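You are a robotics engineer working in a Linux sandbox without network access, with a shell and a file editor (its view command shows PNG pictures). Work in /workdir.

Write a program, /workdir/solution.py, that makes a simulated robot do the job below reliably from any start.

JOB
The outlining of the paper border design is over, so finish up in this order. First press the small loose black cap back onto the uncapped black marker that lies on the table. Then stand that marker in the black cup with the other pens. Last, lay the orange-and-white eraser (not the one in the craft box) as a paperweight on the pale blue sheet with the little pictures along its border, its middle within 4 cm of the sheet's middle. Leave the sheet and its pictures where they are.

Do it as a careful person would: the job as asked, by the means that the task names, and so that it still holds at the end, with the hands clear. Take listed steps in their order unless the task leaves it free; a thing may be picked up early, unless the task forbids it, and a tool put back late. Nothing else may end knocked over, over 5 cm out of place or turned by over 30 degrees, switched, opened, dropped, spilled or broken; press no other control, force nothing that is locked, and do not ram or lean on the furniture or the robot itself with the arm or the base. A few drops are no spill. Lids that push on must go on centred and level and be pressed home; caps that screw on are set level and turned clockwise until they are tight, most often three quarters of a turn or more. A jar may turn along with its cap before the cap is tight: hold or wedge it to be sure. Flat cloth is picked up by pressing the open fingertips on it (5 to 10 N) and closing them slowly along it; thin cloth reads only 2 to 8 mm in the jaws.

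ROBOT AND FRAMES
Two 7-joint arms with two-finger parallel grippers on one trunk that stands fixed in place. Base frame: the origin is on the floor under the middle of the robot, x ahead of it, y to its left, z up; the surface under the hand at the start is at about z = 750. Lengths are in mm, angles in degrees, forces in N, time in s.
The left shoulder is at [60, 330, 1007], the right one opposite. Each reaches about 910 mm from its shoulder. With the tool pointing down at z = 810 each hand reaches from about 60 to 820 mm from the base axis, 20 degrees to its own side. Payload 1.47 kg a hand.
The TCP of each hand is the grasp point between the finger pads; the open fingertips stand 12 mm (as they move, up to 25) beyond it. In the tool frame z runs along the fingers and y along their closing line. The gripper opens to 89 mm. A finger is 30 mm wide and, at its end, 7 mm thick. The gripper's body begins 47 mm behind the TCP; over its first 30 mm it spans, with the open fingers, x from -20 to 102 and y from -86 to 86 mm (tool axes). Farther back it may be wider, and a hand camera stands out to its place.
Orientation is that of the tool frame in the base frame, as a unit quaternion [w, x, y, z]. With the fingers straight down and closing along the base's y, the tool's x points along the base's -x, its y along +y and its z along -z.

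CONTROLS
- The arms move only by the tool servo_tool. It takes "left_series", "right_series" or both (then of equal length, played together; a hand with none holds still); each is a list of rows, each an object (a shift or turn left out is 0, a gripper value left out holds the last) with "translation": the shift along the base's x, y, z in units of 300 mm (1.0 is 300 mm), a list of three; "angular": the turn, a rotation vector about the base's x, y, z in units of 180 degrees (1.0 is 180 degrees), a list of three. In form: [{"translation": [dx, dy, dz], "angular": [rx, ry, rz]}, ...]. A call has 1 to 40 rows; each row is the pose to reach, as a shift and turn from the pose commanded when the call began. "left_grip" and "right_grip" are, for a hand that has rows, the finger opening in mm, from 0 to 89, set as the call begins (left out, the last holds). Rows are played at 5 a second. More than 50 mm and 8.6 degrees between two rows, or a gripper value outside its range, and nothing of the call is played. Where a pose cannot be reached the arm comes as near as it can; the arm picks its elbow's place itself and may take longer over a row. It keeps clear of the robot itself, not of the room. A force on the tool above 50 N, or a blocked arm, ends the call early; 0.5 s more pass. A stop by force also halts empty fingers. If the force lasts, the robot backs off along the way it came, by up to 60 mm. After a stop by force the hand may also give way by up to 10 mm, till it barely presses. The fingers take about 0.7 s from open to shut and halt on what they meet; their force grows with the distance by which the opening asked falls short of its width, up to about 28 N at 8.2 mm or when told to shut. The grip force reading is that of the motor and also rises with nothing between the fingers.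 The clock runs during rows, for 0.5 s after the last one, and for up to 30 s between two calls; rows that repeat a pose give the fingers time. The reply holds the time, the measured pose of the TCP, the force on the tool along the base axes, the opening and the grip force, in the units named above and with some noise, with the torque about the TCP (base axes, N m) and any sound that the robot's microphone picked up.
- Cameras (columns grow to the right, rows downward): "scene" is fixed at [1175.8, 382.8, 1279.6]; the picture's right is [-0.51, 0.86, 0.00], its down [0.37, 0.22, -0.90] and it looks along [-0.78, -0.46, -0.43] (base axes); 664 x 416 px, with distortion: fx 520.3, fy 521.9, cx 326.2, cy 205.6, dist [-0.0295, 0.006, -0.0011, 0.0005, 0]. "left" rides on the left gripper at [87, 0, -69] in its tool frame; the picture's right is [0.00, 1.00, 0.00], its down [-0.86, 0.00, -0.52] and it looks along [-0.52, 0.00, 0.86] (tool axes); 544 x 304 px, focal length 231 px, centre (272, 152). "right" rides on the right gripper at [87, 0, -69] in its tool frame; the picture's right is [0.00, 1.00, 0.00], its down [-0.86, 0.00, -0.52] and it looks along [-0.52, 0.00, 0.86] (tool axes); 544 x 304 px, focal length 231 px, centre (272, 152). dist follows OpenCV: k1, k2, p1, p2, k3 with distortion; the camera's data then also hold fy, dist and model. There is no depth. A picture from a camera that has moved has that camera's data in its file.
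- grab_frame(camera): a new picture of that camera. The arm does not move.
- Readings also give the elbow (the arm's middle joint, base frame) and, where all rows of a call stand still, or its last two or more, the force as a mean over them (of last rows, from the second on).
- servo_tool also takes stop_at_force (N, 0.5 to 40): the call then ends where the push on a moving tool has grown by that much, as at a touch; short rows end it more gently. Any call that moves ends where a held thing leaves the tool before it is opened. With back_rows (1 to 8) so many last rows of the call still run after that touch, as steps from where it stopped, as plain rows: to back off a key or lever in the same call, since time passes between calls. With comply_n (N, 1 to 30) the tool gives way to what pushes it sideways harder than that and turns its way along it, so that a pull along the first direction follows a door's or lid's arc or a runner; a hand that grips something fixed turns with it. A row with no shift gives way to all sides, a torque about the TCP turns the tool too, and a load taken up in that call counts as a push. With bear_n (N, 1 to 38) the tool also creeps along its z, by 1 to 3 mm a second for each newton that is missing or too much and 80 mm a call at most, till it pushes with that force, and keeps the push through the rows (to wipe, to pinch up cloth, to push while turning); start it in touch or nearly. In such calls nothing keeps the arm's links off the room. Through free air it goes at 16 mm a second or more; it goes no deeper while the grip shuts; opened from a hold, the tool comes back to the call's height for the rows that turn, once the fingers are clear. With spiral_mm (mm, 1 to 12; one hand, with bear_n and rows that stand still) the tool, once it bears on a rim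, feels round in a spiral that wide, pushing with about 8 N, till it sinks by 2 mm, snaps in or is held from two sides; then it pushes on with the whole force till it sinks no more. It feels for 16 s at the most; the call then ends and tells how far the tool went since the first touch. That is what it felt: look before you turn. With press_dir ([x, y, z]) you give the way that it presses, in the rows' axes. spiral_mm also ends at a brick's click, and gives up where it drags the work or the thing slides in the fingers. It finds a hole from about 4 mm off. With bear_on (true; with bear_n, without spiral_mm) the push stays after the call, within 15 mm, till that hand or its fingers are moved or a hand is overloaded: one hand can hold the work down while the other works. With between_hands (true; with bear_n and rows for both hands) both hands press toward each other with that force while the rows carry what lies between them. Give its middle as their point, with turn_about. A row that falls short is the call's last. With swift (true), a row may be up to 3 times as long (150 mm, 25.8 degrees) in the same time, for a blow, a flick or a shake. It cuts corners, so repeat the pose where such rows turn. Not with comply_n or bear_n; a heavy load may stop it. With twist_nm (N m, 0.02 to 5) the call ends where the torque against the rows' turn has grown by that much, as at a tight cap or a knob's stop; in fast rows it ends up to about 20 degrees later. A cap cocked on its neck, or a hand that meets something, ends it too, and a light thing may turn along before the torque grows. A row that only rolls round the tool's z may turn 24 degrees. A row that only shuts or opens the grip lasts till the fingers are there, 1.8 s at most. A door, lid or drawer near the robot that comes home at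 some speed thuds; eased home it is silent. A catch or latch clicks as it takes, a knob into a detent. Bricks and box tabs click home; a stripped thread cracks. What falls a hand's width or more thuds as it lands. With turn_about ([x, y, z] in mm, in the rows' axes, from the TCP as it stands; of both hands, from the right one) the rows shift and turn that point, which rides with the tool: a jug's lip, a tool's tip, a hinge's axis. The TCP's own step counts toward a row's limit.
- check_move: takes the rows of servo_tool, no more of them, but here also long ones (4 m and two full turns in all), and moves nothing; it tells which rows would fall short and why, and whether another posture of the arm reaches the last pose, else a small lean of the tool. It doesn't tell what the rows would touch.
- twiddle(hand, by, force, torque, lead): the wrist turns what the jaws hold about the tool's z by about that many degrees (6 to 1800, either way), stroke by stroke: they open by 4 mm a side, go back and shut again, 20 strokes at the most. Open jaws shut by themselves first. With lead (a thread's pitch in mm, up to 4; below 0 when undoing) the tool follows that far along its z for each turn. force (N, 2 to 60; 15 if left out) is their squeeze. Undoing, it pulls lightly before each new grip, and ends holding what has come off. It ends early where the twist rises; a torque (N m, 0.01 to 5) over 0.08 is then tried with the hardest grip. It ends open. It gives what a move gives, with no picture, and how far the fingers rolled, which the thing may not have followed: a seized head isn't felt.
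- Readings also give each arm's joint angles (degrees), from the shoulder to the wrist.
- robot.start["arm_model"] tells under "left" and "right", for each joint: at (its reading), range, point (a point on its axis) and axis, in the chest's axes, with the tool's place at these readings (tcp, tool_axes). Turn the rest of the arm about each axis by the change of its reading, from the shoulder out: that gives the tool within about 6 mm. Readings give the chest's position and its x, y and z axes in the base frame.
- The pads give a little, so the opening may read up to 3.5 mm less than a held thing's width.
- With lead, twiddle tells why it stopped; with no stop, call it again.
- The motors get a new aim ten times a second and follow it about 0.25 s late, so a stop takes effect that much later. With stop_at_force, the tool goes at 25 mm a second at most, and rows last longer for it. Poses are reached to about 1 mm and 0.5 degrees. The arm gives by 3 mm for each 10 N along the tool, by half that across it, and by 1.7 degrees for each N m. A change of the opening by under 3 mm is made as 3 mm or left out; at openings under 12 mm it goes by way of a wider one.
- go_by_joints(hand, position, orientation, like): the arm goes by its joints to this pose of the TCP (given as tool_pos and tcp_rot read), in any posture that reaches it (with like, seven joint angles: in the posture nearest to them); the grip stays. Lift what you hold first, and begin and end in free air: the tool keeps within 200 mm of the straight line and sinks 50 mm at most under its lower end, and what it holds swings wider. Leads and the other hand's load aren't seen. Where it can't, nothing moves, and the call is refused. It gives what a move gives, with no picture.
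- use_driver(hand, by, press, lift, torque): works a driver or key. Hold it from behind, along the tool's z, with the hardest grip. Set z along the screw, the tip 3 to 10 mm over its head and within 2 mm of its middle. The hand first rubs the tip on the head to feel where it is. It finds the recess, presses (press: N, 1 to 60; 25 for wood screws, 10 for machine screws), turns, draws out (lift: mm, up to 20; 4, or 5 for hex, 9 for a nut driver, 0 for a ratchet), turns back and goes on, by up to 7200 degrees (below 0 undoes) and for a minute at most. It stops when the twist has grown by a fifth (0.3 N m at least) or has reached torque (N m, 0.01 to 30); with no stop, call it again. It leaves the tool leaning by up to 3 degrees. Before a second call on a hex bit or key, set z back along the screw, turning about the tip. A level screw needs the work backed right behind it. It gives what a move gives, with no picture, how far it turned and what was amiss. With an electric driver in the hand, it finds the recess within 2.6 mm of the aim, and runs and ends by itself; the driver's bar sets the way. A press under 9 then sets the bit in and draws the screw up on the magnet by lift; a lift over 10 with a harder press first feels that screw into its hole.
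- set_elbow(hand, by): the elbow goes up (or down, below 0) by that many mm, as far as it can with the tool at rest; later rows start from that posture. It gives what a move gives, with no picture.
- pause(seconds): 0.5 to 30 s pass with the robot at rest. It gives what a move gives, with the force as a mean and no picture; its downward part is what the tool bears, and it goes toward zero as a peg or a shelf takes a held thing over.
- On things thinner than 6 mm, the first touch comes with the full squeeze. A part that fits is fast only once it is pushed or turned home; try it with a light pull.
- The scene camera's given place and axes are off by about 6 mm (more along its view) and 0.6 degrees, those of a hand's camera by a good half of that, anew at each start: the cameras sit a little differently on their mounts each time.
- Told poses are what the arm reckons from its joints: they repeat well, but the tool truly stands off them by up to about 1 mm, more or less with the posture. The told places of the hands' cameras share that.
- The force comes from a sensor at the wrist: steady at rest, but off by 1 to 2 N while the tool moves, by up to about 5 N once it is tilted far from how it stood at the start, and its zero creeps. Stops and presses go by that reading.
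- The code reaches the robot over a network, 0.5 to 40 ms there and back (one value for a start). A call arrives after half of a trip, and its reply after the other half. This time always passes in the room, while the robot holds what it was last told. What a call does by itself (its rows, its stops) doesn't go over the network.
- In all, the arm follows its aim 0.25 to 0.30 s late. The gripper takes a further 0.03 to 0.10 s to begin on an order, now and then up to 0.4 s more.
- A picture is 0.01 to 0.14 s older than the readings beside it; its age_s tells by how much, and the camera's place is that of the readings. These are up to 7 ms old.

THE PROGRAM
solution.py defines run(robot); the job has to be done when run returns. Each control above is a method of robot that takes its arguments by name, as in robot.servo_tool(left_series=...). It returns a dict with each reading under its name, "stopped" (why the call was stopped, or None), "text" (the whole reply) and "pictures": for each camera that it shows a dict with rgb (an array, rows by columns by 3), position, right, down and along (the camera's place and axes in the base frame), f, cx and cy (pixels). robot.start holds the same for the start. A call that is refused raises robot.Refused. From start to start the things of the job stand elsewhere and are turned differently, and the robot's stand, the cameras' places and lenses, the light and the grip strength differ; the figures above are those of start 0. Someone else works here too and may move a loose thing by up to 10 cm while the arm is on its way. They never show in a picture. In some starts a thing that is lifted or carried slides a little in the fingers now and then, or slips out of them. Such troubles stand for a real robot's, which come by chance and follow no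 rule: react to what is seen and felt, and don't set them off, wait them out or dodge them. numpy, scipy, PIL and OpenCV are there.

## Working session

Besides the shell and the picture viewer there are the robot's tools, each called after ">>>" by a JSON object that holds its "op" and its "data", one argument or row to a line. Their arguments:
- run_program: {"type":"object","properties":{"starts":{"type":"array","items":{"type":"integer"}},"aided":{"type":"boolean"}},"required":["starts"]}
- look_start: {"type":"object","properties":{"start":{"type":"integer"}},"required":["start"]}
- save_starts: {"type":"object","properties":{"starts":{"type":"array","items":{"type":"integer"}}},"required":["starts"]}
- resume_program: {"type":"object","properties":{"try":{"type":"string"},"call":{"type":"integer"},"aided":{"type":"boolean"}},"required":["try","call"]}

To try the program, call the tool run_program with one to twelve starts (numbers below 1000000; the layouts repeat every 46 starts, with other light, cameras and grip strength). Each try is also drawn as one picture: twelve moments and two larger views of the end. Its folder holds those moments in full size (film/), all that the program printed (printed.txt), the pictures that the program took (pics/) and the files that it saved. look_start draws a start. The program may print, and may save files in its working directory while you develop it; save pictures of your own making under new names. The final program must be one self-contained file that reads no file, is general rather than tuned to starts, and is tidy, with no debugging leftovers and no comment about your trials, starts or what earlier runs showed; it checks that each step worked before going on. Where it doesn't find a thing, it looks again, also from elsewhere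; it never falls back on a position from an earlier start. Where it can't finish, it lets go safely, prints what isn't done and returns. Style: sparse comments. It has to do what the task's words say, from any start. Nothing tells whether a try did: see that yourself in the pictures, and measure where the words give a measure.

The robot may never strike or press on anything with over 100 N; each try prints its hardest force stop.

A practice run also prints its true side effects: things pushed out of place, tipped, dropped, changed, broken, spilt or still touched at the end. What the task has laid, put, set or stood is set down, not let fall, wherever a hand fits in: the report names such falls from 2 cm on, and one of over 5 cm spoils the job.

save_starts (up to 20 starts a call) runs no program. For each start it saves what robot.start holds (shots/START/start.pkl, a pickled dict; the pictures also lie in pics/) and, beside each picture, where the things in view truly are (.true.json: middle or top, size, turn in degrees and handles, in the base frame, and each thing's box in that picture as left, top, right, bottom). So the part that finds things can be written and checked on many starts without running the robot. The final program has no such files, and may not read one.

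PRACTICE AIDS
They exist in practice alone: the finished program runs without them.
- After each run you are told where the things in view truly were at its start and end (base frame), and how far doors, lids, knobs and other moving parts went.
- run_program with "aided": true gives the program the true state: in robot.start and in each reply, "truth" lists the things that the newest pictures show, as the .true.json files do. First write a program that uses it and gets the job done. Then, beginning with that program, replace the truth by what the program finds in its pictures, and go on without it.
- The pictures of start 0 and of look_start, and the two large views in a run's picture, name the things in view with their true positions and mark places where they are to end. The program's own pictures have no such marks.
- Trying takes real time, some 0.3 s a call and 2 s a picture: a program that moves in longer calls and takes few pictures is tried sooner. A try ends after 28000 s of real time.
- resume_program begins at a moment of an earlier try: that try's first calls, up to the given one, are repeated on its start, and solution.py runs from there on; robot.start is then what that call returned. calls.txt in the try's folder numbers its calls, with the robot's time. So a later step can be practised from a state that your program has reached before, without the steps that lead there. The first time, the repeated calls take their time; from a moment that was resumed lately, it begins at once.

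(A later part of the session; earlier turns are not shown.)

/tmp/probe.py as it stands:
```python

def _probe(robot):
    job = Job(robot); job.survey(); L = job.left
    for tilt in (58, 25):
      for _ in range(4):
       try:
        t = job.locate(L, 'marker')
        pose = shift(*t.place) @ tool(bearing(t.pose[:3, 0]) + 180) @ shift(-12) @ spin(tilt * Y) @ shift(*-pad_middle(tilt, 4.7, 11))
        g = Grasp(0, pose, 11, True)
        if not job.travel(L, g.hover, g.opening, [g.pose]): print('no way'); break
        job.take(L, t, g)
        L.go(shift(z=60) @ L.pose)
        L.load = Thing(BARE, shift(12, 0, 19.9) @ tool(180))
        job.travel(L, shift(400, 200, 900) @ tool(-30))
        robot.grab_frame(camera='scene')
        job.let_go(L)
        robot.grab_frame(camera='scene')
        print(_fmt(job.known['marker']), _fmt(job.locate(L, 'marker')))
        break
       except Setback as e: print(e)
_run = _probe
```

```bash
cd /workdir && sed -n 420,850p dev/main.py
```

```text
    values = view.sample(getattr(view, shape.image), pixels)
    inside, outside = values[:, :, 0], values[:, :, 1]
    hidden = view.sample(view.open, pixels).min(-1) < 0.5
    outside[hidden] = inside[hidden]
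    return shape.contrast(inside, outside)


def eraser_colours(view, thing):
    """Whether there is a white end and an orange sleeve, alike in red, and each plain but for glare."""
    def patch(xs, ys):
        points = carry(thing.pose, box(xs, ys, [thing.shape.height])).reshape(len(xs), len(ys), 3)
        colours = np.where(view.at(view.open, points)[..., None] > 0.5, view.at(view.rgb, points), np.nan)
        steps = np.concatenate([norm(np.diff(colours, axis=k), axis=2).ravel() for k in (0, 1)])
        if np.isnan(steps).mean() > 0.6 or np.nanpercentile(steps, 90) > 30:
            return np.zeros(3)
        return np.nanmedian(colours, axis=(0, 1))

    side = thing.shape.width / 2 - 4.5
    end, sleeve = patch((13, 17, 21, 25), np.linspace(-side, side, 4)), patch(range(-24, 2, 5), (-side, side))
    return sleeve[0] > 130 and abs(end[0] - sleeve[0]) < 22 and end[2] > max(0.8 * end[0], sleeve[2] + 10)


def detect(view, shapes, expected=None):
    """The things of these shapes that the picture shows, best first; those far from the expected one count less."""
    found = []
    for shape in shapes:
        places = likely_places(view, shape)
        if not len(places):
            continue
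        scores = np.array([contrast(view, shape, places, yaw) for yaw in shape.yaws])
        best, yaws = scores.max(0), np.array(shape.yaws)[scores.argmax(0)]
        for _ in range(14 if shape is ERASER else 8):
            i = best.argmax()
            if best[i] < 0.12:
                break
            best[norm(places - places[i], axis=1) < 4 * shape.grid] = 0
            for flip in (0,) if shape.upright or shape is SHEET else (0, 180):
                result = fit_resting(view, Thing(shape, shape.resting(*places[i, :2], yaws[i] + flip)))
                thing = Thing(shape, result.pose)
                if (result.seen > 0.6 and result.match > shape.least_match and result.weakest >= shape.least_side
                        and (shape.name != 'eraser' or eraser_colours(view, thing))):
                    away = norm(thing.place[:2] - expected.place[:2]) if expected else 0
                    doubt = ramp(away, NEARBY, 2 * NEARBY) + (shape is ERASER_ON_EDGE)
                    found.append((result.match * result.seen ** 0.5 - 0.2 * doubt, thing))
    return [thing for _, thing in sorted(found, key=lambda item: -item[0])]


def free_spot(view, cup):
    """Where there is room in the cup, seen from straight above: a little away from the pens near its middle."""
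    offsets = box(np.arange(-30, 31), np.arange(-30, 31), [0])
    light = ramp(view.at(view.value, cup.place + 85 * Z + offsets), 70, 130).reshape(61, 61).astype(np.float32)
    tops = cv2.morphologyEx(light, cv2.MORPH_OPEN, cv2.getStructuringElement(cv2.MORPH_ELLIPSE, (11, 11))).ravel()
    crowd = (tops * (norm(offsets, axis=1) < 28)) @ offsets
    return cup.place - 6 * crowd / max(norm(crowd), 1000)


# ---------------------------------------------------------------- the robot

class Link:
    """The robot, with its latest readings and what it has heard."""

    def __init__(self, robot):
        self.robot, self.readings, self.sounds = robot, robot.start, ''
        self.hands = [Hand(self, side) for side in ('left', 'right')]

    def servo(self, **order):
        try:
            return self.note(self.robot.servo_tool(**order))
        except self.robot.Refused as refusal:
            raise Setback(f'a move was refused: {refusal}')

    def note(self, readings):
        self.readings = readings
        self.sounds += str(readings.get('heard') or '')
        for hand in self.hands:
            if hand.load and hand.opening < 6:
                thing, hand.load = hand.held, None
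                raise Slip(thing)
        return readings['stopped']


class Hand:
    def __init__(self, link, side):
        self.link, self.side, self.shoulder = link, side, SHOULDERS[side]
        self.sign = 1 if side == 'left' else -1
        self.load = None  # what it holds, posed in the tool frame
        picture = link.readings['pictures'][side]
        camera = shift(*picture['position'])
        camera[:3, :3] = np.column_stack([picture['right'], picture['down'], picture['along']])
        self.mount, self.mount_match = inv(self.pose) @ camera, 0.0

    @property
    def pose(self):
        w, x, y, z = self.link.readings[self.side + '_tcp_rot']
        pose = shift(*self.link.readings[self.side + '_tool_pos'])
        pose[:3, :3] = Rotation.from_quat([x, y, z, w]).as_matrix()
        return pose

    @property
    def opening(self):
        return self.link.readings[self.side + '_gripper_width']

    @property
    def joints(self):
        return self.link.readings[self.side + '_joint angles']

    @property
    def force(self):
        readings = self.link.readings
        return np.array(readings.get(self.side + '_mean force', readings[self.side + '_wrist_force']))

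    @property
    def held(self):
        return Thing(self.load.shape, self.pose @ self.load.pose)

    def calibrate(self, picture):
        """Corrects the camera's place from where it sees the hand's own open fingers."""
        if self.load or self.opening < 60:
            return
        view = View(picture, self.mount)
        view.open = view.without(linkage(self.opening), np.eye(4))
        result = fit([view], fingers(self.opening), np.eye(4), np.array([5, 5, 5, 0, 0, 0]), reaches=(12, 8, 5, 3, 2))
        if result.match > max(self.mount_match, 0.3):
            self.mount, self.mount_match = inv(result.pose) @ self.mount, result.match

    def azimuth(self, place):
        return bearing(place[:2] - self.shoulder[:2])

    def twist(self, pose):
        """How far the wrist is turned from the middle of its range."""
        return wrap(lean_and_heading(pose)[1] - self.azimuth(pose[:3, 3]))

    def forearm(self, pose):
        """The wrist's place and the forearm's direction, with the elbow on top."""
        flange, behind = pose[:3, 3] - 247 * pose[:3, 2], self.shoulder
        for _ in range(3):
            outward = flange - behind - ((flange - behind) @ pose[:3, 2]) * pose[:3, 2]
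            wrist = flange - 76 * outward / norm(outward)
            out = wrist - self.shoulder
            length, level = norm(out), norm(out[:2])
            corner = np.arccos(min(1, (FOREARM ** 2 + length ** 2 - UPPER_ARM ** 2) / (2 * FOREARM * length)))
            slope = np.arctan2(out[2], level) - corner - np.radians(13)
            direction = np.array([*out[:2] * np.cos(slope) / level, np.sin(slope)])
            behind = wrist - direction * level / max(np.cos(slope), 0.1)
        return wrist, direction

    def stretch(self, pose):
        """The wrist's distance from the shoulder, and how far the tool points below the line of the forearm."""
        wrist, direction = self.forearm(pose)
        below = (direction * direction[2] - Z) / norm(direction[:2])
        return norm(wrist - self.shoulder), np.degrees(np.arcsin(np.clip(pose[:3, 2] @ below, -1, 1)))

    def balls(self, pose, opening, load=None):
        """Balls that enclose the hand, the wrist, the forearm and the load."""
        hand, (wrist, direction) = gripper_balls(opening), self.forearm(pose)
        outer = self.sign * np.cross(direction, pose[:3, 2])
        outer /= norm(outer) + 1e-9
        groups = [np.column_stack([carry(pose, hand[:, :3]), hand[:, 3]]),
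                  [(*wrist - back * direction + aside * outer, radius) for back, aside, radius in ARM_BALLS]]
        if load:
            thing = load.shape.balls()
            groups.append(np.column_stack([carry(pose @ load.pose, thing[:, :3]), thing[:, 3]]))
        return np.vstack(groups)

    def path(self, waypoints, step=36.0, turn=6.5):
        """Poses from here through the waypoints, the wrist turning by way of the middle of its range."""
        poses, start = [], self.pose
        joint = self.joints[6] * self.sign
        twist = joint + wrap(self.twist(start) - joint)
        for goal in waypoints:
            (lean, heading), (new_lean, new_heading) = lean_and_heading(start), lean_and_heading(goal)
            wanted = self.twist(goal) - twist + self.azimuth(goal[:3, 3]) - self.azimuth(start[:3, 3])
            swing = wrap(new_heading - heading)
            if abs(swing) > 20:
                swing = wanted + wrap(swing - wanted)
            count = max(apart(start, goal)[0] / step, (abs(swing) + norm(new_lean - lean)) / turn)
            for t in np.linspace(0, 1, int(count) + 2)[1:]:
                t = (t + t * t * (3 - 2 * t)) / 2
                place = start[:3, 3] + t * (goal[:3, 3] - start[:3, 3])
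                poses.append(shift(*place) @ spin(lean + t * (new_lean - lean)) @ tool(heading + t * swing))
            start, twist = goal, self.twist(goal)
        return poses

    @staticmethod
    def rows(origin, poses):
        rows, last = [], np.zeros(3)
        for pose in poses:
            turn = turn_of(pose @ inv(origin))
            if norm(turn - last) > 180:  # keep counting past a half turn
                turn *= 1 - 360 / norm(turn)
            rows.append({'translation': ((pose[:3, 3] - origin[:3, 3]) / 300).tolist(), 'angular': (turn / 180).tolist()})
            last = turn
        return rows

    def reaches(self, poses):
        some = poses[::-(len(poses) // 30 + 2)][::-1]
        try:
            reply = self.link.robot.check_move(**{self.side + '_series': self.rows(self.pose, some)})
        except self.link.robot.Refused:
            return False
        return 'every row is in reach' in reply['text']

    def follow(self, poses, grip=None, **options):
        """Plays the poses; tells whether the move was stopped."""
        origin = self.pose
        if grip is not None:
            options[self.side + '_grip'] = float(grip)
        for i in range(0, len(poses), 40):
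            chunk = poses[i:i + 40]
            if self.link.servo(**{self.side + '_series': self.rows(origin, chunk)}, **options):
                return True
            origin = chunk[-1]
        return False

    def go(self, *waypoints, grip=None):
        poses = self.path(waypoints, *((26, 5) if self.load else ()))
        if self.follow(poses + poses[-1:], grip) or not close(self.pose, poses[-1], 6, 4):
            raise Setback('the arm did not get where it was sent')

    def centre_elbow(self):
        """Brings an elbow that has drifted aside back into the arm's plane, so that no joint winds up."""
        link, (_, lean, roll, *others) = self.link, self.joints
        if abs(roll) < 18:
            return
        like = [-self.sign * self.azimuth(self.forearm(self.pose)[0]), lean * np.cos(np.radians(roll)), 0, *others]
        with suppress(link.robot.Refused):
            link.note(link.robot.go_by_joints(hand=self.side, position=link.readings[self.side + '_tool_pos'],
                                              orientation=link.readings[self.side + '_tcp_rot'],
                                              like=[float(angle) for angle in like]))

    def feel(self, *waypoints, force=3.0, step=5.0):
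        """Moves until a touch; tells whether there was one."""
        return self.follow(self.path(waypoints, step, 2), stop_at_force=force)

    def nudge(self, offset):
        self.follow([shift(*offset) @ self.pose] * 3)

    def set_jaws(self, opening):
        if opening > 0:
            self.load = None
        self.follow([self.pose] * 4, opening)


class Grasp(NamedTuple):
    cost: float
    pose: np.ndarray
    width: float
    ready: bool  # whether the thing is then held as the next step needs it

    @property
    def opening(self):
        return min(self.width + 22, 89)

    @property
    def hover(self):
        return shift(z=10) @ self.pose @ shift(z=-55)


def sagging(load, pose, drop):
    """A load that was level in this pose of the hand, once its heavier end has swung down by so much."""
    pads, level = carry(pose, (finger_end(load.shape.width) - 5) * Z), pose @ load.pose
    arm = max(carry(level, load.shape.balls()[:, :3]) - pads, key=norm)
    angle = np.degrees(np.arcsin(min(drop / norm(arm), 1)))
    swing = shift(*pads) @ spin(angle * np.cross(Z, arm) / norm(arm)) @ shift(*-pads)
    return Thing(load.shape, inv(pose) @ swing @ level)


def grasps(hand, thing):
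    """Ways to take a thing from the table."""
    shape, yaw = thing.shape, bearing(thing.pose[:3, 0])
    if shape is STANDING_CAP:
        for turn, tilt in product(range(-150, 151, 30), (0, 12, 25, -12, -25, 42, 56, -38)):
            pose = shift(*thing.place + 5 * Z) @ tool(hand.azimuth(thing.place) + turn, tilt) @ shift(z=-14.6)
            yield Grasp(abs(tilt) / 12, pose, shape.width, abs(tilt) < 30)
        return
    tilts, steep = (0, 15, 22, 30, 38, 46, 54, -15, -30), (30, 45, 59, -38)
    if shape is LYING_CAP:
        ready = [(180, 55, 0)]
        others = list(product((0, 180), tilts + steep, (0, -8)))
    elif shape is ERASER:
        ready = [*product((0, 180), tilts, (0, -20, 20)), *product((90, -90), tilts, [0])]
        others = []
    else:
        ready = list(product([0], (0, 12, 24), (12, 4)))
        stations = [0, -25, 25, -45, -59] + [45, 63] * (shape is CAPPED)
        others = [(turn, tilt, -x if turn else x) for turn, tilt, x in product((0, 180), (0, -20, *steep), stations)]
    for turn, tilt, along in ready + others:
        width = 62 if abs(turn) == 90 else shape.width
        height = shape.height - (2.5 if shape is ERASER else 0.8)
        pose = (shift(*thing.place) @ tool(yaw + turn) @ shift(along) @ spin(tilt * Y)
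                @ shift(*-pad_middle(tilt, height, width)))
        cost = abs(tilt) / 15 + abs(along - 12 * (shape.name == 'marker')) / 20 + 2 * (width > 30)
        yield Grasp(cost, pose, width, (turn, tilt, along) in ready)


# ---------------------------------------------------------------- the job

class Job:
    CELLS = box(np.arange(150, 950, 5), np.arange(-400, 600, 5), [TABLE])

    def __init__(self, robot):
        self.link = Link(robot)
        self.left, self.right = self.link.hands
        self.known = {}  # where things on the table were last seen
        self.bare_table = np.zeros(len(self.CELLS), bool)
        self.failures = []  # poses at which something went wrong
        self.snapped = False
        self.todo = ['cap the marker', 'stand the marker in the cup', 'lay the eraser on the sheet']

    def other(self, hand):
        return self.left if hand is self.right else self.right

    # ---- looking

    def view_of(self, hand, picture):
        hand.calibrate(picture)
        view = View(picture, hand.pose @ hand.mount)
        for each in self.link.hands:
            if each is hand or apart(each.pose, hand.pose)[0] < 200:
                view.open = view.without(fingers(each.opening) + linkage(each.opening), each.pose)
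        self.bare_table |= view.at(view.wood * view.open, self.CELLS) > 0.9
        return view

    def look(self, hand):
        return self.view_of(hand, self.link.robot.grab_frame(camera=hand.side)['pictures'][hand.side])

    def spot(self, view, name):
        """What the view shows of one of the job's things, the likeliest first."""
        whole = view.open
        if name != 'cup' and 'cup' in self.known:
            self.recheck_cup(view)
            view.open = view.without([CUP_WITH_PENS], self.known['cup'].pose, 0)
        for hand in self.link.hands:
            if hand.load:
                view.open = view.without(hand.held.shape.parts, hand.held.pose, 5)
        found = detect(view, SHAPES[name], self.known.get(name))
        view.open = whole
        return found

    def recheck_cup(self, view):
        result = fit_resting(view, self.known['cup'])
        if result.seen > 0.8 and result.match < 0.3:
            self.known['cup'] = (detect(view, [CUP]) or [self.known['cup']])[0]

    def survey(self):
        views = [self.view_of(hand, self.link.readings['pictures'][hand.side]) for hand in self.link.hands]
        for name in SHAPES:
            for view in views if name == 'marker' else views[::-1]:
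                found = self.spot(view, name)
                if found:
                    self.known[name] = found[0]
                    break

    def look_at(self, hand, target, distance, turn=0):
        """A picture of a place on the table, from the handiest side or from one `turn` round."""
        options = []
        for aside, tilt, extra in product((0, 35, -35, 70, -70), (10, 22, 34, 46), (0, 60, 130)):
            pose = tool(hand.azimuth(target) + turn + aside, tilt)
            pose = shift(*target - carry(pose @ hand.mount, (distance + extra) * Z)) @ pose
            cost = self.strain(hand, [pose], 89, hand.load) + abs(aside) / 50 + tilt / 30 + extra / 60
            options.append((cost + 4 * self.hidden(carry(pose, hand.mount[:3, 3]), target), pose))
        for cost, pose in sorted(options, key=lambda option: option[0])[:6]:
            if cost < np.inf and self.travel(hand, pose, None if hand.load else 89):
                return self.look(hand)
        return None

    def locate(self, hand, name):
        """Finds a thing and sees it from close by."""
        def search(place, distance, turn):
            view = self.look_at(hand, place, distance, turn) or self.look_at(self.other(hand), place, distance, turn)
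            return self.spot(view, name) if view else []

        def leads(turn):
            last = self.known[name].place if name in self.known else np.array([500, 0, TABLE])
            yield last
            for spot in sorted(box((340, 560, 760), (-130, 130, 380), [TABLE]), key=lambda spot: norm(spot - last)):
                yield from (thing.place for thing in search(spot, 380, turn)[:3])

        for turn in (0, -75, 75):
            checked = []
            for lead in leads(turn):
                if any(norm(lead - place) < 25 for place in checked):
                    continue
                checked.append(lead)
                for aside in (turn, turn + 70):
                    found = search(lead, 330 if name in ('cup', 'sheet') else 240, aside)
                    if found and norm(found[0].place - lead) < NEARBY:
                        self.known[name] = found[0]
                        return found[0]
        raise Stuck(f'the {name} is nowhere to be seen')

    # ---- keeping clear

    def posts(self, spare=None):
        """Upright cylinders to keep clear of, as (x, y, radius, bottom, top) over the table."""
        posts = [(550, 100, 600, 0, PEN_TOPS - TABLE)]
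        if 'cup' in self.known:
            x, y, _ = self.known['cup'].place
            posts = [(x, y, *step) for step in CUP_STEPS]
        loads = [hand.load.shape.name for hand in self.link.hands if hand.load]
        for name in {'marker', 'cap', 'eraser'} & set(self.known) - {spare, *loads}:
            thing = self.known[name]
            posts += [(*carry(thing.pose, ball[:3])[:2], ball[3] - 3, 0, 2 * thing.shape.height - 3)
                      for ball in thing.shape.balls()]
        return np.array(posts, float)

    @staticmethod
    def distance_to(posts, balls):
        beside = np.maximum(norm(balls[:, None, :2] - posts[:, :2], axis=2) - posts[:, 2], 0)
        heights = balls[:, 2:3] - TABLE
        return (np.hypot(beside, heights - np.clip(heights, posts[:, 3], posts[:, 4])) - balls[:, 3:]).min()

    def hidden(self, eye, target):
        """Whether the cup or its pens stand in a line of sight."""
        if 'cup' not in self.known or norm(target - self.known['cup'].place) < 30:
            return False
        line = np.linspace([*eye, 0], [*target, 0], 20)
        return self.distance_to(self.posts()[:len(CUP_STEPS)], line) < 15

    def clearance(self, hand, pose, opening, load, posts):
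        balls = hand.balls(pose, opening, load)
        column = np.array([[*self.other(hand).shoulder[:2], 110, 0, 650]])
        return min(self.distance_to(np.vstack([posts, column]), balls),
                   (balls[6:23, 2] - balls[6:23, 3]).min() - TABLE - 8)

    def strain(self, hand, poses, opening, load=None, spare=None):
        """How awkward these poses are for the arm; infinite if they are out of reach or too tight."""
        reach, bend = 0, 90
        for length, angle in map(hand.stretch, poses):
            reach, bend = max(reach, length), min(bend, angle)
            if reach > WRIST_REACH or bend < 3:  # near zero the wrist could turn over
```

```bash
cd /workdir && sed -n 850,1180p dev/main.py
```

```text
            if reach > WRIST_REACH or bend < 3:  # near zero the wrist could turn over
                return np.inf
        twist = abs(hand.twist(poses[0]))
        if twist > 162:
            return np.inf
        posts = self.posts(spare)
        gap = min(self.clearance(hand, pose, opening, load, posts) for pose in poses)
        if gap < 3:
            return np.inf
        across = -hand.sign * hand.forearm(poses[0])[0][1]
        return (max(0, reach - 600) / 25 + max(0, 25 - gap) ** 2 / 60 + max(0, 16 - bend) / 4 + (twist / 100) ** 2
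                + max(0, across - 80) / 60)

    def distrust(self, pose, distance=15):
        return 3 * sum(close(pose, failure, distance, 10) for failure in self.failures)

    def room_gauge(self, hand, opening):
        """A function that tells how much room the hand would have in a pose."""
        other, posts = self.other(hand), self.posts()
        others = other.balls(other.pose, other.opening, other.load)

        def room(pose):
            balls = hand.balls(pose, opening, hand.load)
            height = (balls[:, 2] - balls[:, 3]).min() - TABLE
            return min(self.distance_to(posts, balls), gap_between(balls, others), height - 10)

        return room

    def routes(self, hand, goal, opening, margin):
        """Ways to the goal that keep clear of things, the lowest first."""
        start, room = hand.pose, self.room_gauge(hand, opening)
        least, least_bend = min(margin, room(start) - 3, room(goal) - 3), min(0, hand.stretch(start)[1] - 3)

        def passable(poses):
            for pose in poses[2::3] + poses[1::3] + poses[::3]:
                reach, bend = hand.stretch(pose)
                if reach > WRIST_REACH + 5 or bend < least_bend or room(pose) < least:
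                    return False
            return True

        def exits(pose, level):
            turned = spin(hand.azimuth(pose[:3, 3]) * Z)
            offsets = carry(turned, box((0, -50, -120, 50), (0, -70, 70), [level - pose[2, 3]]))
            return [(norm(offset[:2]), shift(*offset) @ pose) for offset in offsets
                    if passable([shift(*step) @ pose for step in np.linspace(0, offset, int(norm(offset) / 15) + 2)])]

        if room(goal) < 0:
            return
        if passable(hand.path([goal], 18, 5)):
            yield [goal]
        for level in max(start[2, 3], goal[2, 3]) + np.array([0, 40, 80, 130, 190, 260]):
            pairs = sorted(product(exits(start, level), exits(goal, level)), key=lambda pair: pair[0][0] + pair[1][0])
            for (_, first), (_, last) in pairs[:25]:
                via = [pose for pose in (first, last) if not close(pose, start, 1, 1) and not close(pose, goal, 1, 1)]
                if via and passable(hand.path(via + [goal], 18, 5)):
                    yield via + [goal]
                    break

    def travel(self, hand, goal, opening=None, then=(), alone=True):
        """Goes to the goal if there is a clear way, and `then` could be reached from there."""
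        if alone:
            self.make_way(hand, [goal, *then])
        if apart(hand.pose, goal)[0] > 100 and self.room_gauge(hand, hand.opening)(hand.pose) > 30:
            hand.centre_elbow()
        early = opening if opening is not None and self.room_gauge(hand, opening)(hand.pose) > 12 else None
        width = hand.opening if early is None else early
        routes = (islice(self.routes(hand, goal, width, margin), 3) for margin in (25, 4))
        for waypoints in chain.from_iterable(routes):
            if hand.reaches(hand.path(waypoints + list(then))):
                hand.go(*waypoints, grip=early)
                if opening != early:
                    hand.set_jaws(opening)
                return True
        return False

    def make_way(self, hand, poses):
        """Takes the other hand out of the way of these poses."""
        other = self.other(hand)
        needed = np.vstack([hand.balls(pose, 60, hand.load) for pose in poses])
        if gap_between(needed, other.balls(other.pose, other.opening, other.load)) < 60:
            self.park(other, needed)

    def park(self, hand, needed=None):
        """Takes the hand out to its own side; a load stays low and over the table."""
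        options = []
        for x, y, z in product((350, 430), range(-200, 481, 60), (870, 950, 1030) if hand.load else (1030, 1100)):
            place = np.array([x, hand.sign * y, z], float)
            pose = shift(*place) @ tool(hand.azimuth(place))
            cost = self.strain(hand, [pose], hand.opening, hand.load) + apart(hand.pose, pose)[0] / 200
            if needed is not None:
                cost += max(0, 90 - gap_between(needed, hand.balls(pose, hand.opening, hand.load))) / 8
            if hand.load:
                cost += max(0, 130 - self.table_room(place)) / 40 + (z - 870) / 80
            else:
                cost += max(0, 400 - y) / 50
            options.append((cost, pose))
        for cost, pose in sorted(options, key=lambda option: option[0])[:4]:
            if cost < np.inf and self.travel(hand, pose, alone=False):
                return

    def table_room(self, places):
        """Distance from each place to the nearest part of the table that is not bare."""
        room = 5 * cv2.distanceTransform(self.bare_table.reshape(160, 200).astype(np.uint8), cv2.DIST_L2, 5)
        return View.sample(room, (np.asarray(places)[..., 1::-1] - [-400, 150]) / 5)

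    # ---- picking up and putting down

    def choose_grasps(self, hand, thing, extra_cost):
        options = []
        for grasp in grasps(hand, thing):
            poses = [grasp.pose, grasp.hover, shift(z=LIFT) @ grasp.pose]
            cost = grasp.cost + self.strain(hand, poses, grasp.opening, spare=thing.shape.name)
            if cost < np.inf:
                cost += self.distrust(grasp.pose)
                options.append(grasp._replace(cost=cost + extra_cost(hand, thing, grasp)))
        return sorted((grasp for grasp in options if grasp.cost < np.inf), key=lambda grasp: grasp.cost)

    def pick(self, hand, name, extra_cost):
        """Takes a thing from where it was last seen; tells whether there was a way to."""
        thing = self.known[name]
        for _ in range(5):
            for grasp in self.choose_grasps(hand, thing, extra_cost)[:8]:
                if self.travel(hand, grasp.hover, grasp.opening, [grasp.pose]):
                    break
                self.failures += [grasp.pose] * 3
            else:
                return False
            view = self.look(hand)
            found = [each for each in self.spot(view, name)
                     if norm(each.place - thing.place) < NEARBY and each.shape is not ERASER_ON_EDGE]
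            again = fit_resting(view, thing)
            if again.match > 0.72 and close(again.pose, thing.pose, 8, 8):
                found = [each for each in found if norm(each.place - thing.place) < 15] + [Thing(thing.shape, again.pose)]
            if not found:
                self.failures.append(grasp.pose)
                raise Setback(f'the {name} is not where it was')
            before, thing = thing, found[0]
            self.known[name] = thing
            if thing.shape is before.shape and close(thing.pose, before.pose, 8, 8):
                self.take(hand, thing, grasp._replace(pose=thing.pose @ inv(before.pose) @ grasp.pose))
                return True
        raise Setback(f'the {name} does not stay in one place')

    def take(self, hand, thing, grasp):
        name = thing.shape.name
        hand.go(grasp.hover)
        blocked = hand.feel(shift(z=8) @ grasp.pose, force=4)
        if not blocked:
            advance = (finger_end(grasp.width) - finger_end(grasp.opening)) * -grasp.pose[2, 2]
            touched = hand.feel(shift(z=0 if thing.shape.upright else -7 - advance) @ grasp.pose, step=1.5)
            blocked = touched and hand.pose[2, 3] > grasp.pose[2, 3] + 2.5
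            if not blocked and not thing.shape.upright:
                hand.nudge((advance + (1.2 if thing.shape is ERASER else 0.5)) * Z)
        if not blocked:
            seen = fit_resting(self.look(hand), thing)
            if seen.match > 0.35 and close(seen.pose, thing.pose, 5, 8):
                hand.set_jaws(0)
                if abs(hand.opening - grasp.width) < 3.5:
                    hand.load = Thing(thing.shape, inv(hand.pose) @ thing.pose)
                    hand.go(shift(z=LIFT) @ hand.pose)
                    return
                hand.set_jaws(grasp.opening)
        self.failures.append(grasp.pose)
        hand.go(shift(z=10) @ hand.pose, grasp.hover)
        raise Setback(f'the fingers did not get round the {name}')

    def placements(self, hand, load, goals, margin=np.inf):
        """The (cost, hand pose) pairs that would set the load down at the goals, best first."""
        options, best = [], np.inf
        relative = [spin(roll * X) @ inv(load.pose) for roll in (0, 180)]
        opening = 18 + np.ptp(carry(load.pose, np.vstack(load.shape.parts))[:, 1])
        for cost, goal in sorted(goals, key=lambda goal: goal[0]):
            if cost > best + margin:
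                break
            pose = min((goal @ each for each in relative), key=lambda pose: pose[2, 2] > 0)
            if norm(pose[:3, 3] - 247 * pose[:3, 2] - hand.shoulder) < WRIST_REACH + 76:
                cost += self.strain(hand, [pose, shift(z=LIFT) @ pose], opening, spare=load.shape.name)
                options.append((cost, pose))
                best = min(best, cost)
        return sorted((option for option in options if option[0] < np.inf), key=lambda option: option[0])

    def put_down(self, hand, goals, load=None):
        """Sets the load down; with `load` given, the table turns it in the jaws until it lies like that."""
        load = load or hand.load
        for _, pose in self.placements(hand, load, goals)[:12]:
            ends = load.shape.balls()[[0, -1], :3]
            sag = max(carry(pose @ load.pose, ends) - carry(pose @ hand.load.pose, ends), key=lambda end: end[2])
            first, second = (shift(*sag * [a, a, b] + 10 * Z) @ pose for a, b in ((1.4, 1), (0.4, 0.7)))
            if not self.travel(hand, shift(z=LIFT - 10) @ first, then=[pose]):
                continue
            touched = hand.feel(first)
            if sag[2] > 5:
                hand.feel(second, shift(z=3) @ pose, force=15)
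            elif touched:
                hand.load = sagging(load, pose, hand.pose[2, 3] - pose[2, 3])
                hand.go(shift(z=LIFT) @ hand.pose)
                continue
            hand.feel(shift(z=-8) @ pose, force=2.5, step=1.5)
            hand.nudge(Z)
            self.known[load.shape.name] = Thing(load.shape, pose @ load.pose)
            hand.set_jaws(min(hand.opening + 18, 89))
            hand.go(shift(z=LIFT) @ hand.pose)
            return
        raise Setback(f'there is no way to set the {load.shape.name} down')

    def free_places(self, shape):
        """Poses for a thing on open parts of the table, with their costs."""
        spots, posts, places = box(range(320, 561, 40), range(-120, 321, 40), [TABLE]), self.posts(shape.name), []
        room = np.minimum(self.table_room(spots), [self.distance_to(posts, np.append(s, 0)[None]) - 40 for s in spots])
        costs = np.maximum(130 - room, 0) / 20 + norm(spots - [420, 80, TABLE], axis=1) / 150 + 100 * (room < 25)
        for _ in range(5):
            i = costs.argmin()
            places += [(costs[i], shape.resting(*spots[i, :2], yaw)) for yaw in range(0, 360, 30) if costs[i] < 100]
            costs[norm(spots - spots[i], axis=1) < 90] = 100
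        return places

    def fetch(self, name, users, goals=None):
        """One of the hands takes a thing as the next step needs it, first moving it to a better place if need be."""
        shape, costs = self.known[name].shape, {}

        def cost_of_placing(hand, thing, grasp, places):
            load = Thing(thing.shape, inv(grasp.pose) @ thing.pose)
            key = hand, id(places), tuple(load.pose.round(1).flat)
            if key not in costs:
                costs[key] = min((cost for cost, _ in self.placements(hand, load, places, 0)), default=np.inf)
            return costs[key]

        def cost_of_use(hand, thing, grasp):
            return np.inf if not grasp.ready else cost_of_placing(hand, thing, grasp, goals) if goals else 0

        def cost_of_moving(hand, thing, grasp):
            return cost_of_placing(hand, thing, grasp, handy)

        def ranked(hands, thing, extra_cost):
            best = [(self.choose_grasps(hand, thing, extra_cost)[:1], hand) for hand in hands]
            return sorted(((grasp[0].cost, hand) for grasp, hand in best if grasp), key=lambda option: option[0])

        for _, hand in ranked(users, self.known[name], cost_of_use):
            if self.pick(hand, name, cost_of_use):
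                return hand
        handy = [(cost + use, pose) for cost, pose in self.free_places(shape)
                 for use, _ in ranked(users, Thing(shape, pose), cost_of_use)[:1]]
        movers = [hand for _, hand in ranked(self.link.hands, self.known[name], cost_of_moving)]
        for hand in sorted(movers, key=lambda hand: hand.load is not None):
            self.let_go(hand)
            if self.pick(hand, name, cost_of_moving):
                self.put_down(hand, handy)
                raise Setback(f'the {name} had to be moved to a better place first')
        outward = bearing(self.known[name].place - self.known['cup'].place)
        self.shove(self.known[name], [outward + turn for turn in (90, -90, 60, -60)], 100, 2.5)
        raise Setback(f'the {name} had to be pushed into the open first')

    def strokes(self, thing, courses, length):
        """Strokes of the shut fingertips along the table into a thing, as (cost, hand, first pose, last pose)."""
        body = carry(thing.pose, np.vstack(thing.shape.parts)) - thing.place
        for course in courses:
            ahead, across = spin(course * Z)[:3, :2].T
            outward = across * np.sign(across @ (thing.place - self.known['cup'].place))
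            crowding = 8 * ramp(self.table_room(thing.place + length * ahead), 90, 0)
            for lean, toward, turn in product((20, 30, 40), range(0, 360, 30), (0, 180, 90, -90)):
                pose = spin(lean * spin((course + toward) * Z)[:3, 1]) @ tool(course + turn)
                tips = carry(pose, np.vstack(fingers(0)))
                heights = tips[:, 2] - tips[:, 2].min()
                toe = np.append(tips[heights < 6, :2].mean(0), tips[:, 2].min())
                run_up = ((tips[heights < 12] - toe) @ ahead).max() - (body @ ahead).min() + 10
                for hand, out in product(self.link.hands, (0, 6, 12)):
                    start = [*thing.place[:2], TABLE] - toe + out * outward - run_up * ahead
                    first, last = (shift(*start + gone * ahead) @ pose for gone in (0, length))
                    poses = [*np.linspace(first, last, 8), shift(z=LIFT) @ first, shift(z=LIFT) @ last]
                    cost = self.strain(hand, poses, 0, spare=thing.shape.name)
                    if cost < np.inf:
                        cost += crowding + out / 2 + lean / 20 + 2 * (turn % 180 == 0) + 3 * bool(hand.load)
                        yield cost + self.distrust(first), hand, first, last

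    def shove(self, thing, courses, length, height):
        """Pushes a thing with the fingertips at this height over the table."""
        for _, hand, first, last in sorted(self.strokes(thing, courses, length), key=lambda option: option[0])[:8]:
            self.failures.append(first)
            self.let_go(hand)
            if self.travel(hand, shift(z=LIFT) @ first, 0, [first, last]):
                if not hand.feel(shift(z=8) @ first, force=4):
                    hand.feel(shift(z=-7) @ first, step=1.5)
                    hand.nudge(height * Z)
                    hand.feel(shift(z=hand.pose[2, 3] - last[2, 3]) @ last, force=5)
                hand.go(shift(z=LIFT) @ hand.pose)
                return
        raise Setback(f'there is no way to get at the {thing.shape.name}')

    def let_go(self, hand):
        """Sets down on the table whatever the hand holds."""
        if not hand.load:
            return
        load, pads = hand.load, (finger_end(11) - 5) * Z
        if load.shape.name == 'marker':
            pinch = carry(inv(load.pose), pads)[0]
            load = Thing(load.shape, shift(*pads) @ tool(180 * (load.pose[0, 0] < 0)) @ shift(-pinch))
        self.put_down(hand, self.free_places(load.shape), load)

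    # ---- capping

    HANGING = shift(-8, 0, finger_end(12)) @ spin(65 * Y) @ shift(15 - DOME)  # the marker, held by its cap

    @staticmethod
    def facing(marker, x):
        """The right hand's pose on the marker's axis, pointing at it, with its fingertips at x."""
        return marker @ shift(x) @ spin(90 * X) @ spin(-90 * Y) @ shift(z=-finger_end(0))

    def cap_ahead(self, marker, gap):
        """The right hand's pose that brings the cap's mouth this far before the marker's tip."""
        return marker @ shift(TIP + gap - MOUTH) @ spin(90 * X) @ inv(self.right.load.pose)

    def capping_strain(self, marker):
        """How awkward it is for the two arms to work on the marker in this pose."""
        left, right = self.left, self.right
        holding, regrasp = marker @ inv(left.load.pose), marker @ spin(90 * X) @ inv(self.HANGING)
        poses = [self.facing(marker, TIP + 35), self.facing(marker, DOME - 10), regrasp, shift(z=60) @ regrasp]
        if right.load:
            poses += [self.cap_ahead(marker, gap) for gap in (-27, 30)]
        if min(gap_between(left.balls(holding, 11), right.balls(pose, 34)) for pose in poses[:3] + poses[4:]) < 0:
            return np.inf
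        return self.strain(left, [holding], 35, left.load) + self.strain(right, poses, 35)

    def meeting_places(self):
        """Poses for the marker, tip up and to the right, at which both hands have room and a plain background."""
        left, right, options = self.left, self.right, []
        for x, y, z, heading, tilt in product((330, 400), range(0, 241, 60), (920, 970, 1020), (-115, -95), (60, 72)):
            marker = shift(x, y, z) @ tool(heading, tilt) @ shift(-TIP)
            holding, watching = marker @ inv(left.load.pose), self.facing(marker, TIP + 35)
            cost = self.capping_strain(marker)
            if cost == np.inf:
                continue
```

```bash
cd /workdir && sed -n 1180,1480p dev/main.py
```

```text
                continue
            for hand, pose, stations in ((left, holding, (45, 80)), (right, watching, (-60, 60))):
                eye = carry(pose, hand.mount[:3, 3])
                for point in carry(marker, box(stations, [0], [0])):
                    behind = eye + (point - eye) * (TABLE - eye[2]) / min(point[2] - eye[2], -1)
                    cost += 2 * ramp(self.table_room(behind), 45, 10) + 2 * self.hidden(point, behind)
            cost += norm([x - 360, y - 60, 2 * (z - 890)]) / 150 + abs(heading + 95) / 30 + self.distrust(marker, 90)
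            options.append((cost, marker))
        return [marker for _, marker in sorted(options, key=lambda option: option[0])]

    def meet(self):
        left, right = self.left, self.right
        for hand in self.link.hands:
            if hand.load:
                hand.load = Thing(hand.load.shape, squared(hand.load.pose))
        for marker in self.meeting_places()[:6]:
            watching = self.facing(marker, TIP + 35)
            if (self.travel(right, watching @ shift(z=-50), None if right.load else 34)
                    and self.travel(left, marker @ inv(left.load.pose), alone=False)):
                return
        raise Setback('the hands find no place to meet')

    def measure_marker(self):
        """Both cameras find out how the left hand holds the marker, and whether it is capped."""
        left, right = self.left, self.right
        right.go(self.facing(left.held.pose, TIP + 35))
        views = [self.look(left), self.look(right)]
        if right.load:
            for view in views:
                view.open = view.without([CAP_BODY], right.held.pose, 6)
        pinch = inv(left.load.pose)[0, 3]
        pose = fit_held(views, left.held, pinch)
        if pose is None:
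            self.failures.append(left.held.pose)
        drooping = left.load.pose @ shift(pinch) @ spin(60 * Y) @ shift(-pinch - 15)
        left.load = Thing(left.load.shape, drooping if pose is None else inv(left.pose) @ pose)
        if not -24 < left.load.pose[0, 3] < 0 or self.capping_strain(left.held.pose) == np.inf:
            right.go(right.pose @ shift(z=-50))
            self.let_go(left)
            raise Setback('the marker has shifted too far in the fingers')
        return left.held.pose

    def line_up(self, marker):
        """Brings the cap's mouth right before the tip, as the left camera sees them."""
        left, right = self.left, self.right
        right.go(self.cap_ahead(marker, 25))
        for gap in (12, 6, 6, 6):
            right.go(self.cap_ahead(marker, gap))
            view = self.look(left)
            again = fit([view], BARE.parts, marker, np.array([3, 0.3, 0.3, 0, 0.3, 0.3]))
            if again.match < 0.45 or not close(again.pose, marker, 2.5, 2):
                raise Setback('the marker has slid in the fingers')
            cap = fit_held([view], right.held, 8)
            if cap is None:
                self.failures.append(marker)
                right.go(right.pose @ shift(z=-50))
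                self.let_go(right)
                raise Setback('the cap cannot be made out in the hand')
            right.load = Thing(right.load.shape, squared(inv(right.pose) @ cap))
            if close(right.pose, self.cap_ahead(marker, 6), 1.0, 2.5):
                return

    def push(self, direction, limit, stroke):
        """The right hand presses on in small steps, easing any side load, until the cap snaps home."""
        left, right = self.left, self.right
        right.nudge(0 * direction)
        rest, start = right.force, right.pose[:3, 3] - left.pose[:3, 3]
        self.link.sounds = ''
        for _ in range(45):
            load = right.force - rest
            pressure = -load @ direction
            gone = (right.pose[:3, 3] - left.pose[:3, 3] - start) @ direction
            if 'snap' in self.link.sounds or pressure > limit - 1 or gone > stroke:
                break
            aside = np.clip(0.35 * (load + pressure * direction), -0.8, 0.8)
            right.nudge(direction * min(3, (limit - pressure) / STIFFNESS) + aside)
        self.snapped = 'snap' in self.link.sounds
        self.ease(direction, rest)

    def ease(self, direction, rest):
        """Takes the load off between the hands without pulling."""
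        for _ in range(6):
            pressure = (rest - self.right.force) @ direction
            if abs(pressure) < 1.5:
                return
            self.right.nudge(-direction * np.clip(0.6 * pressure / STIFFNESS, -10, 10))

    def put_cap_on(self, marker):
        left, right = self.left, self.right
        inward = -marker[:3, 0]
        try:
            self.line_up(marker)
            self.push(inward, 22, 6 + TIP - SEAT - MOUTH + 3)
            depth = TIP - carry(inv(left.held.pose) @ right.held.pose, MOUTH * X)[0]
            if depth < 12:
                raise Setback('the cap does not go over the tip')
        except Setback:
            if apart(left.pose, right.pose)[0] < 130:
                right.go(shift(*-45 * inward) @ right.pose)
            raise
        right.set_jaws(34)
        left.load = Thing(CAPPED, left.load.pose)
        self.known.pop('cap', None)
        right.go(shift(*-35 * inward) @ right.pose)

    def press_home(self, marker):
        """Presses on the cap's top with the shut fingertips."""
        self.right.go(self.facing(marker, DOME + 30), grip=0)
        self.right.go(self.facing(marker, DOME + 20))
        self.push(-marker[:3, 0], 38, 34)
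        self.right.go(self.facing(marker, DOME + 30), grip=34)

    def hand_over(self, marker):
        """The right hand takes the marker by its cap, if that stands a light pull."""
        left, right = self.left, self.right
        outward = marker[:3, 0]
        grip = marker @ spin(90 * X) @ inv(self.HANGING)
        right.go(shift(*30 * outward) @ grip, grip, grip=34)
        right.nudge(0 * outward)
        rest = right.force
        right.set_jaws(0)
        if not 9.5 < right.opening < 15:
            right.set_jaws(34)
            right.go(shift(*45 * outward) @ grip)
            raise Setback('the fingers did not get round the cap')
        self.ease(-outward, rest)
        slack = right.force
        right.nudge(2.5 * outward)
        fast = (slack - right.force) @ outward > 1.2
        right.nudge(-2.5 * outward)
        if not fast:
            self.snapped = False
            right.set_jaws(34)
            right.go(shift(*45 * outward) @ grip)
            raise Setback('the cap is not fast')
        right.load = Thing(CAPPED, squared(inv(right.pose) @ left.held.pose))
        left.set_jaws(34)
        left.go(left.pose @ shift(z=-60))
        right.go(shift(z=60) @ right.pose)

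    def cap_marker(self):
        """Ends with the capped marker hanging from the right hand."""
        left, right = self.left, self.right
        if not left.load:
            if self.locate(left, 'marker').shape is BARE:
                self.snapped = False
            self.fetch('marker', [left])
        if left.load.shape is BARE and not right.load:
            self.locate(right, 'cap')
            self.fetch('cap', [right])
        self.meet()
        marker = self.measure_marker()
        if left.load.shape is BARE:
            self.put_cap_on(marker)
            marker = self.measure_marker()
        if not self.snapped:
            self.press_home(marker)
            marker = self.measure_marker()
        self.hand_over(marker)

    # ---- the cup

    def hanging(self, place, height, turn, lean):
        """The right hand's pose that has the marker's butt at this height over a place, its top leaning back."""
        marker = tool(self.right.azimuth(place) + turn, lean) @ spin(90 * Y) @ shift(67)
        return shift(*place[:2], height) @ marker @ inv(self.right.load.pose)

    def hang_over(self, place, by_camera=False):
        """Brings the marker's butt, or else the camera, above a place; gives the turn and the lean."""
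        right, options = self.right, []
        for turn, lean in product(range(-60, 61, 20), (0, 6, 12, 18, 24)):
            pose = self.hanging(place, PEN_TOPS + 12, turn, lean)
            if by_camera:
                pose = shift(*(place - carry(pose, right.mount[:3, 3]))[:2]) @ pose
            options.append((self.strain(right, [pose], 13) + abs(turn) / 100 + lean / 5, pose, turn, lean))
        for cost, pose, turn, lean in sorted(options, key=lambda option: option[0])[:5]:
            if cost < np.inf and self.travel(right, pose):
                return turn, lean
        raise Setback('the marker cannot be brought over the cup')

    def check_hanging(self):
        """Looks at the cup and at how the marker hangs; gives the view and whether the marker was made out."""
        right = self.right
        view = self.look(right)
        cups = self.spot(view, 'cup')
        if not cups:
            self.locate(right, 'cup')
            raise Setback('the cup is not where it was')
        self.known['cup'] = cups[0]
        pose = fit_held([view], right.held, DOME - 8, 0.5)
        if pose is not None:
            right.load = Thing(CAPPED, inv(right.pose) @ pose)
        return view, pose is not None

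    def stand_in_cup(self):
        right = self.right
        for back in (60, 110, 160):
            cup = self.known['cup']
            self.hang_over(cup.place - back * spin(right.azimuth(cup.place) * Z)[:3, 0], by_camera=True)
            if self.check_hanging()[1]:
                break
        self.hang_over(self.known['cup'].place, by_camera=True)
        view, _ = self.check_hanging()
        spot = free_spot(view, self.known['cup'])
        for dx, dy in ((0, 0), (5, 0), (0, 5), (-5, 0), (0, -5)):
            turn, lean = self.hang_over(spot + [dx, dy, 0])
            above, below = right.pose, self.hanging(spot + [dx, dy, 0], CUP_FLOOR, turn, lean / 3)
            if not right.feel(shift(z=18) @ below):
                right.feel(shift(z=-10) @ below, force=2.5, step=1.5)
            if right.pose[2, 3] < below[2, 3] + 20:
                right.set_jaws(22)
                self.known.pop('marker', None)
                right.go(shift(z=40) @ right.pose, shift(z=90) @ right.pose @ shift(z=-15))
                return
            right.go(above)
        raise Setback('the marker finds no room in the cup')

    def marker_in_cup(self):
        """Whether the table round the cup shows no marker or cap."""
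        view = self.look_at(self.right, self.known['cup'].place, 330)
        for name in ('marker', 'cap'):
            for thing in self.spot(view, name)[:1] if view else []:
                near = self.look_at(self.right, thing.place, 240)
                if near and self.spot(near, name):
                    self.known[name] = thing
                    return False
        return True

    def put_marker_away(self):
        if not (self.right.load and self.right.load.shape is CAPPED):
            self.cap_marker()
        self.todo = self.todo[-2:]
        self.stand_in_cup()
        if not self.marker_in_cup():
            raise Setback('the marker is not in the cup')
        self.todo = self.todo[-1:]

    # ---- the eraser

    def on_sheet(self):
        """Poses for the eraser at or near the sheet's middle."""
        middle = self.known['sheet'].place
        return [(norm(offset) ** 2 / 200, ERASER.resting(*(middle + offset)[:2], yaw))
                for offset in box(range(-24, 25, 8), range(-24, 25, 8), [0]) if norm(offset) < 30
                for yaw in range(0, 360, 15)]

    def lay_eraser(self):
        hand = next((hand for hand in self.link.hands if hand.load), None)
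        if hand is None:
            sheet, eraser = self.locate(self.right, 'sheet'), self.locate(self.right, 'eraser')
            if eraser.shape is ERASER_ON_EDGE:
                self.shove(eraser, [bearing(eraser.pose[:3, 0]) + turn for turn in (90, -90)], 55, 15)
                raise Setback('the eraser stood on its edge and had to be tipped flat')
            if norm((eraser.place - sheet.place)[:2]) < 34:
                self.todo = []
                return
            hand = self.fetch('eraser', self.link.hands, self.on_sheet())
        self.put_down(hand, self.on_sheet())

    # ---- all of it

    def work(self):
        self.survey()
        setbacks = Counter()
        while max(setbacks.values(), default=0) < 7 and setbacks.total() < 30:
            try:
                if 'cup' not in self.known:
                    self.locate(self.right, 'cup')
                if len(self.todo) > 1:
                    self.put_marker_away()
                elif self.todo:
                    self.lay_eraser()
                else:
                    return
            except Setback as setback:
                print(f'Trying again: {setback}.')
                setbacks[str(setback)] += 1
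                if isinstance(setback, Slip):
                    shape = setback.thing.shape
                    self.known[shape.name] = Thing(shape, shape.resting(*setback.thing.place[:2], 0))
                elif setbacks[str(setback)] in (3, 5):
                    self.withdraw()
        raise Stuck('too many setbacks')

    def withdraw(self):
        for hand in self.link.hands:
            for step in (self.let_go, self.park):
                try:
                    step(hand)
                except Setback as setback:
                    print(f'While withdrawing: {setback}.')


def run(robot):
    job = Job(robot)
    try:
        job.work()
    except Stuck as reason:
        print(f'Stopping: {reason}.')
    job.withdraw()
    print('Not done: ' + '; '.join(job.todo) + '.' if job.todo else 'Done.')
```

```bash
cd /workdir && cat dev/build.sh dev/trace.py dev/probe.py dev/tr.sh dev/res.py; ls runs | tail -20; sed -n 128,160p runs/030_start24/calls.txt
```

```text
#!/bin/sh
cd /workdir
if [ "$1" = clean ]; then cp dev/main.py solution.py; else cat dev/main.py dev/trace.py > solution.py; fi
python -c "import solution" && echo built


# ---- development trace
import functools as _ft, time as _time, traceback as _tb
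np.set_printoptions(suppress=True, precision=1, linewidth=200)
_J = {}
def _fmt(a):
    if isinstance(a, Hand): return a.side
    if isinstance(a, Thing): return f'<{[k for k,v in globals().items() if v is a.shape][0]} {a.place} y{bearing(a.pose[:3,0]):.0f}>'
    if isinstance(a, Grasp): return f'<G c{a.cost:.1f} {_fmt(a.pose)} w{a.width}>'
    if isinstance(a, np.ndarray) and a.shape == (4, 4):
        l, h = lean_and_heading(a); return f'[{a[:3,3]} h{h:.0f} l{norm(l):.0f}]'
    if isinstance(a, np.ndarray) and a.size > 6: return f'array{a.shape}'
    if isinstance(a, Fit): return f'Fit({a.pose[:3,3]} {a.seen:.2f} {a.match:.2f} {a.weakest:.2f})'
    if isinstance(a, (list, tuple)): return '(' + ' '.join(_fmt(x) for x in a[:2]) + (f' +{len(a)-2})' if len(a) > 2 else ')')
    if isinstance(a, View): return f'view{getattr(a,"n","")}'
    if callable(a): return 'fn'
    return f'{a:.1f}' if isinstance(a, float) else str(a)
def _log(*a):
    with open('trace.txt', 'a') as f: print(f'{_J.get("n",0):3d}', *a, file=f)
def _wrap(owner, name, before=False):
    fn = getattr(owner, name) if owner else globals()[name]
    @_ft.wraps(fn)
    def w(*a, **k):
        args = ' '.join(_fmt(x) for x in (a[1:] if owner is Job else a))
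        if before: _log('>', name, args)
        try: r = fn(*a, **k)
        except (Setback, Stuck) as e:
            if not getattr(e, 'told', 0): _log('!!', name, e); e.told = 1
            raise
        if not before: _log(' ', name, args, '=', _fmt(r))
        return r
    setattr(owner, name, w) if owner else globals().__setitem__(name, w)
for _n in 'locate take put_down meet line_up put_cap_on press_home hand_over stand_in_cup marker_in_cup park measure_marker'.split(): _wrap(Job, _n, True)
for _n in 'spot travel'.split(): _wrap(Job, _n)
_wrap(Hand, 'feel'); _wrap(None, 'free_spot')
_fh = fit_held
def fit_held(views, thing, pivot, least=0.6):
    p = _fh(views, thing, pivot, least)
    r = fit(views, thing.shape.parts, thing.pose if p is None else p, np.array([5, .6, 3, 0, 5, .7]), pivot=pivot)
    d = inv(thing.pose) @ r.pose
    _log('  fit_held', _fmt(views), _fmt(thing), 'ok' if p is not None else 'NONE', 'd', carry(d, pivot * X) - pivot * X, turn_of(d), f'{r.seen:.2f} {r.match:.2f}')
    return p
_nudge = Hand.nudge
def _n2(self, offset):
    _nudge(self, offset); R = self.pose[:3, :3]
    _log('  nudge', self.side, R.T @ offset, 'F', R.T @ self.force, self.link.readings.get('heard', ''))
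Hand.nudge = _n2
class _Robot:
    def __init__(s, r): s.r, s.start, s.Refused, s.log = r, r.start, r.Refused, []
    def __getattr__(s, name):
        def call(**k):
            _J['n'] = _J.get('n', 0) + 1
            try: r = getattr(s.r, name)(**k)
            except s.r.Refused as e: _log('  REFUSED', name, e); raise
            if name == 'check_move' and 'every row' not in r['text']: _log('  check:', r['text'][:260].replace('\n', ' '))
            if name == 'servo_tool' and (r['stopped'] or r.get('heard')) and 'stop_at_force' not in k: _log('  stopped:', r['stopped'], r.get('heard'))
            if name in ('servo_tool', 'set_elbow', 'go_by_joints'):
                for h in ('left', 'right'):
                    q = np.array(r[h + '_joint angles'])
                    if np.abs(q - _J.get(h, 0)).max() > 8: _J[h] = q; _log('      q', h, np.round(q).astype(int), name if name != 'servo_tool' else '')
            return r
        return call
_look = Job.look
def _look2(self, hand):
    v = _look(self, hand); v.n = _J['n']
    _J.setdefault('views', {})[v.n] = dict(side=hand.side, camera=hand.pose @ hand.mount, known={k: (t.shape.name, t.pose) for k, t in self.known.items()},
        hands={h.side: (h.pose, h.opening, h.load and ([k for k, x in globals().items() if x is h.load.shape][0], h.load.pose)) for h in self.link.hands})
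    return v
Job.look = _look2
_run = run
def run(robot):
    import pickle
    t = _time.process_time()
    try: _run(_Robot(robot))
    except Exception: _log(_tb.format_exc()); raise
    finally:
        pickle.dump(_J.get('views'), open('views.pkl', 'wb')); print('cpu', round(_time.process_time() - t), 'calls', _J.get('n'))

_run2 = run
def run(robot):
    robot.start['pictures'] = {s: robot.grab_frame(camera=s)['pictures'][s] for s in ('left', 'right')}
    _run2(robot)
#!/bin/sh
# short trace: dev/tr.sh RUN [from] [to]
d=/workdir/runs/$1; [ -d $d ] || d=$(ls -d /workdir/runs/$1* | tail -1)
awk -v a=${2:-0} -v b=${3:-9999} '$1+0>=a && $1+0<=b' $d/trace.txt | grep -v '^ *\[' | grep -v "${SKIP:-  q \|nudge}" | cut -c1-${W:-170}
"""Short summary of runs: python3 dev/res.py 024"""
import sys,glob,re
for d in sorted(glob.glob(f'/workdir/runs/{sys.argv[1]}*')):
    print(d.split('/')[-1],' | '.join(l.strip().replace('Trying again: ','') for l in open(d+'/printed.txt')))
024_start27
024_start33
024_start6
024_start8
025_start8
026_start8
027_start8
028_start8
029_start10
029_start12
029_start13
029_start16
029_start19
029_start21
030_start16
030_start22
030_start24
030_start26
030_start30
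030_start32
128 173.8 s servo_tool
129 173.8 s grab_frame
130 175.3 s servo_tool
131 178.4 s servo_tool
132 180.9 s servo_tool
133 182.0 s servo_tool
134 182.0 s grab_frame
135 183.7 s servo_tool
136 185.0 s servo_tool
137 185.4 s check_move
138 188.6 s servo_tool
139 188.7 s check_move
140 190.4 s servo_tool
141 190.5 s grab_frame
142 191.8 s check_move
143 193.3 s servo_tool
144 193.3 s grab_frame
145 194.1 s check_move
146 197.4 s servo_tool
147 197.5 s grab_frame
148 199.4 s go_by_joints
149 199.4 s check_move
150 203.6 s servo_tool
151 203.6 s grab_frame
152 205.6 s check_move
153 207.3 s servo_tool
154 207.3 s grab_frame
155 207.9 s check_move
156 210.1 s servo_tool
157 210.1 s grab_frame
158 212.3 s check_move
159 214.1 s servo_tool
160 214.1 s grab_frame
```

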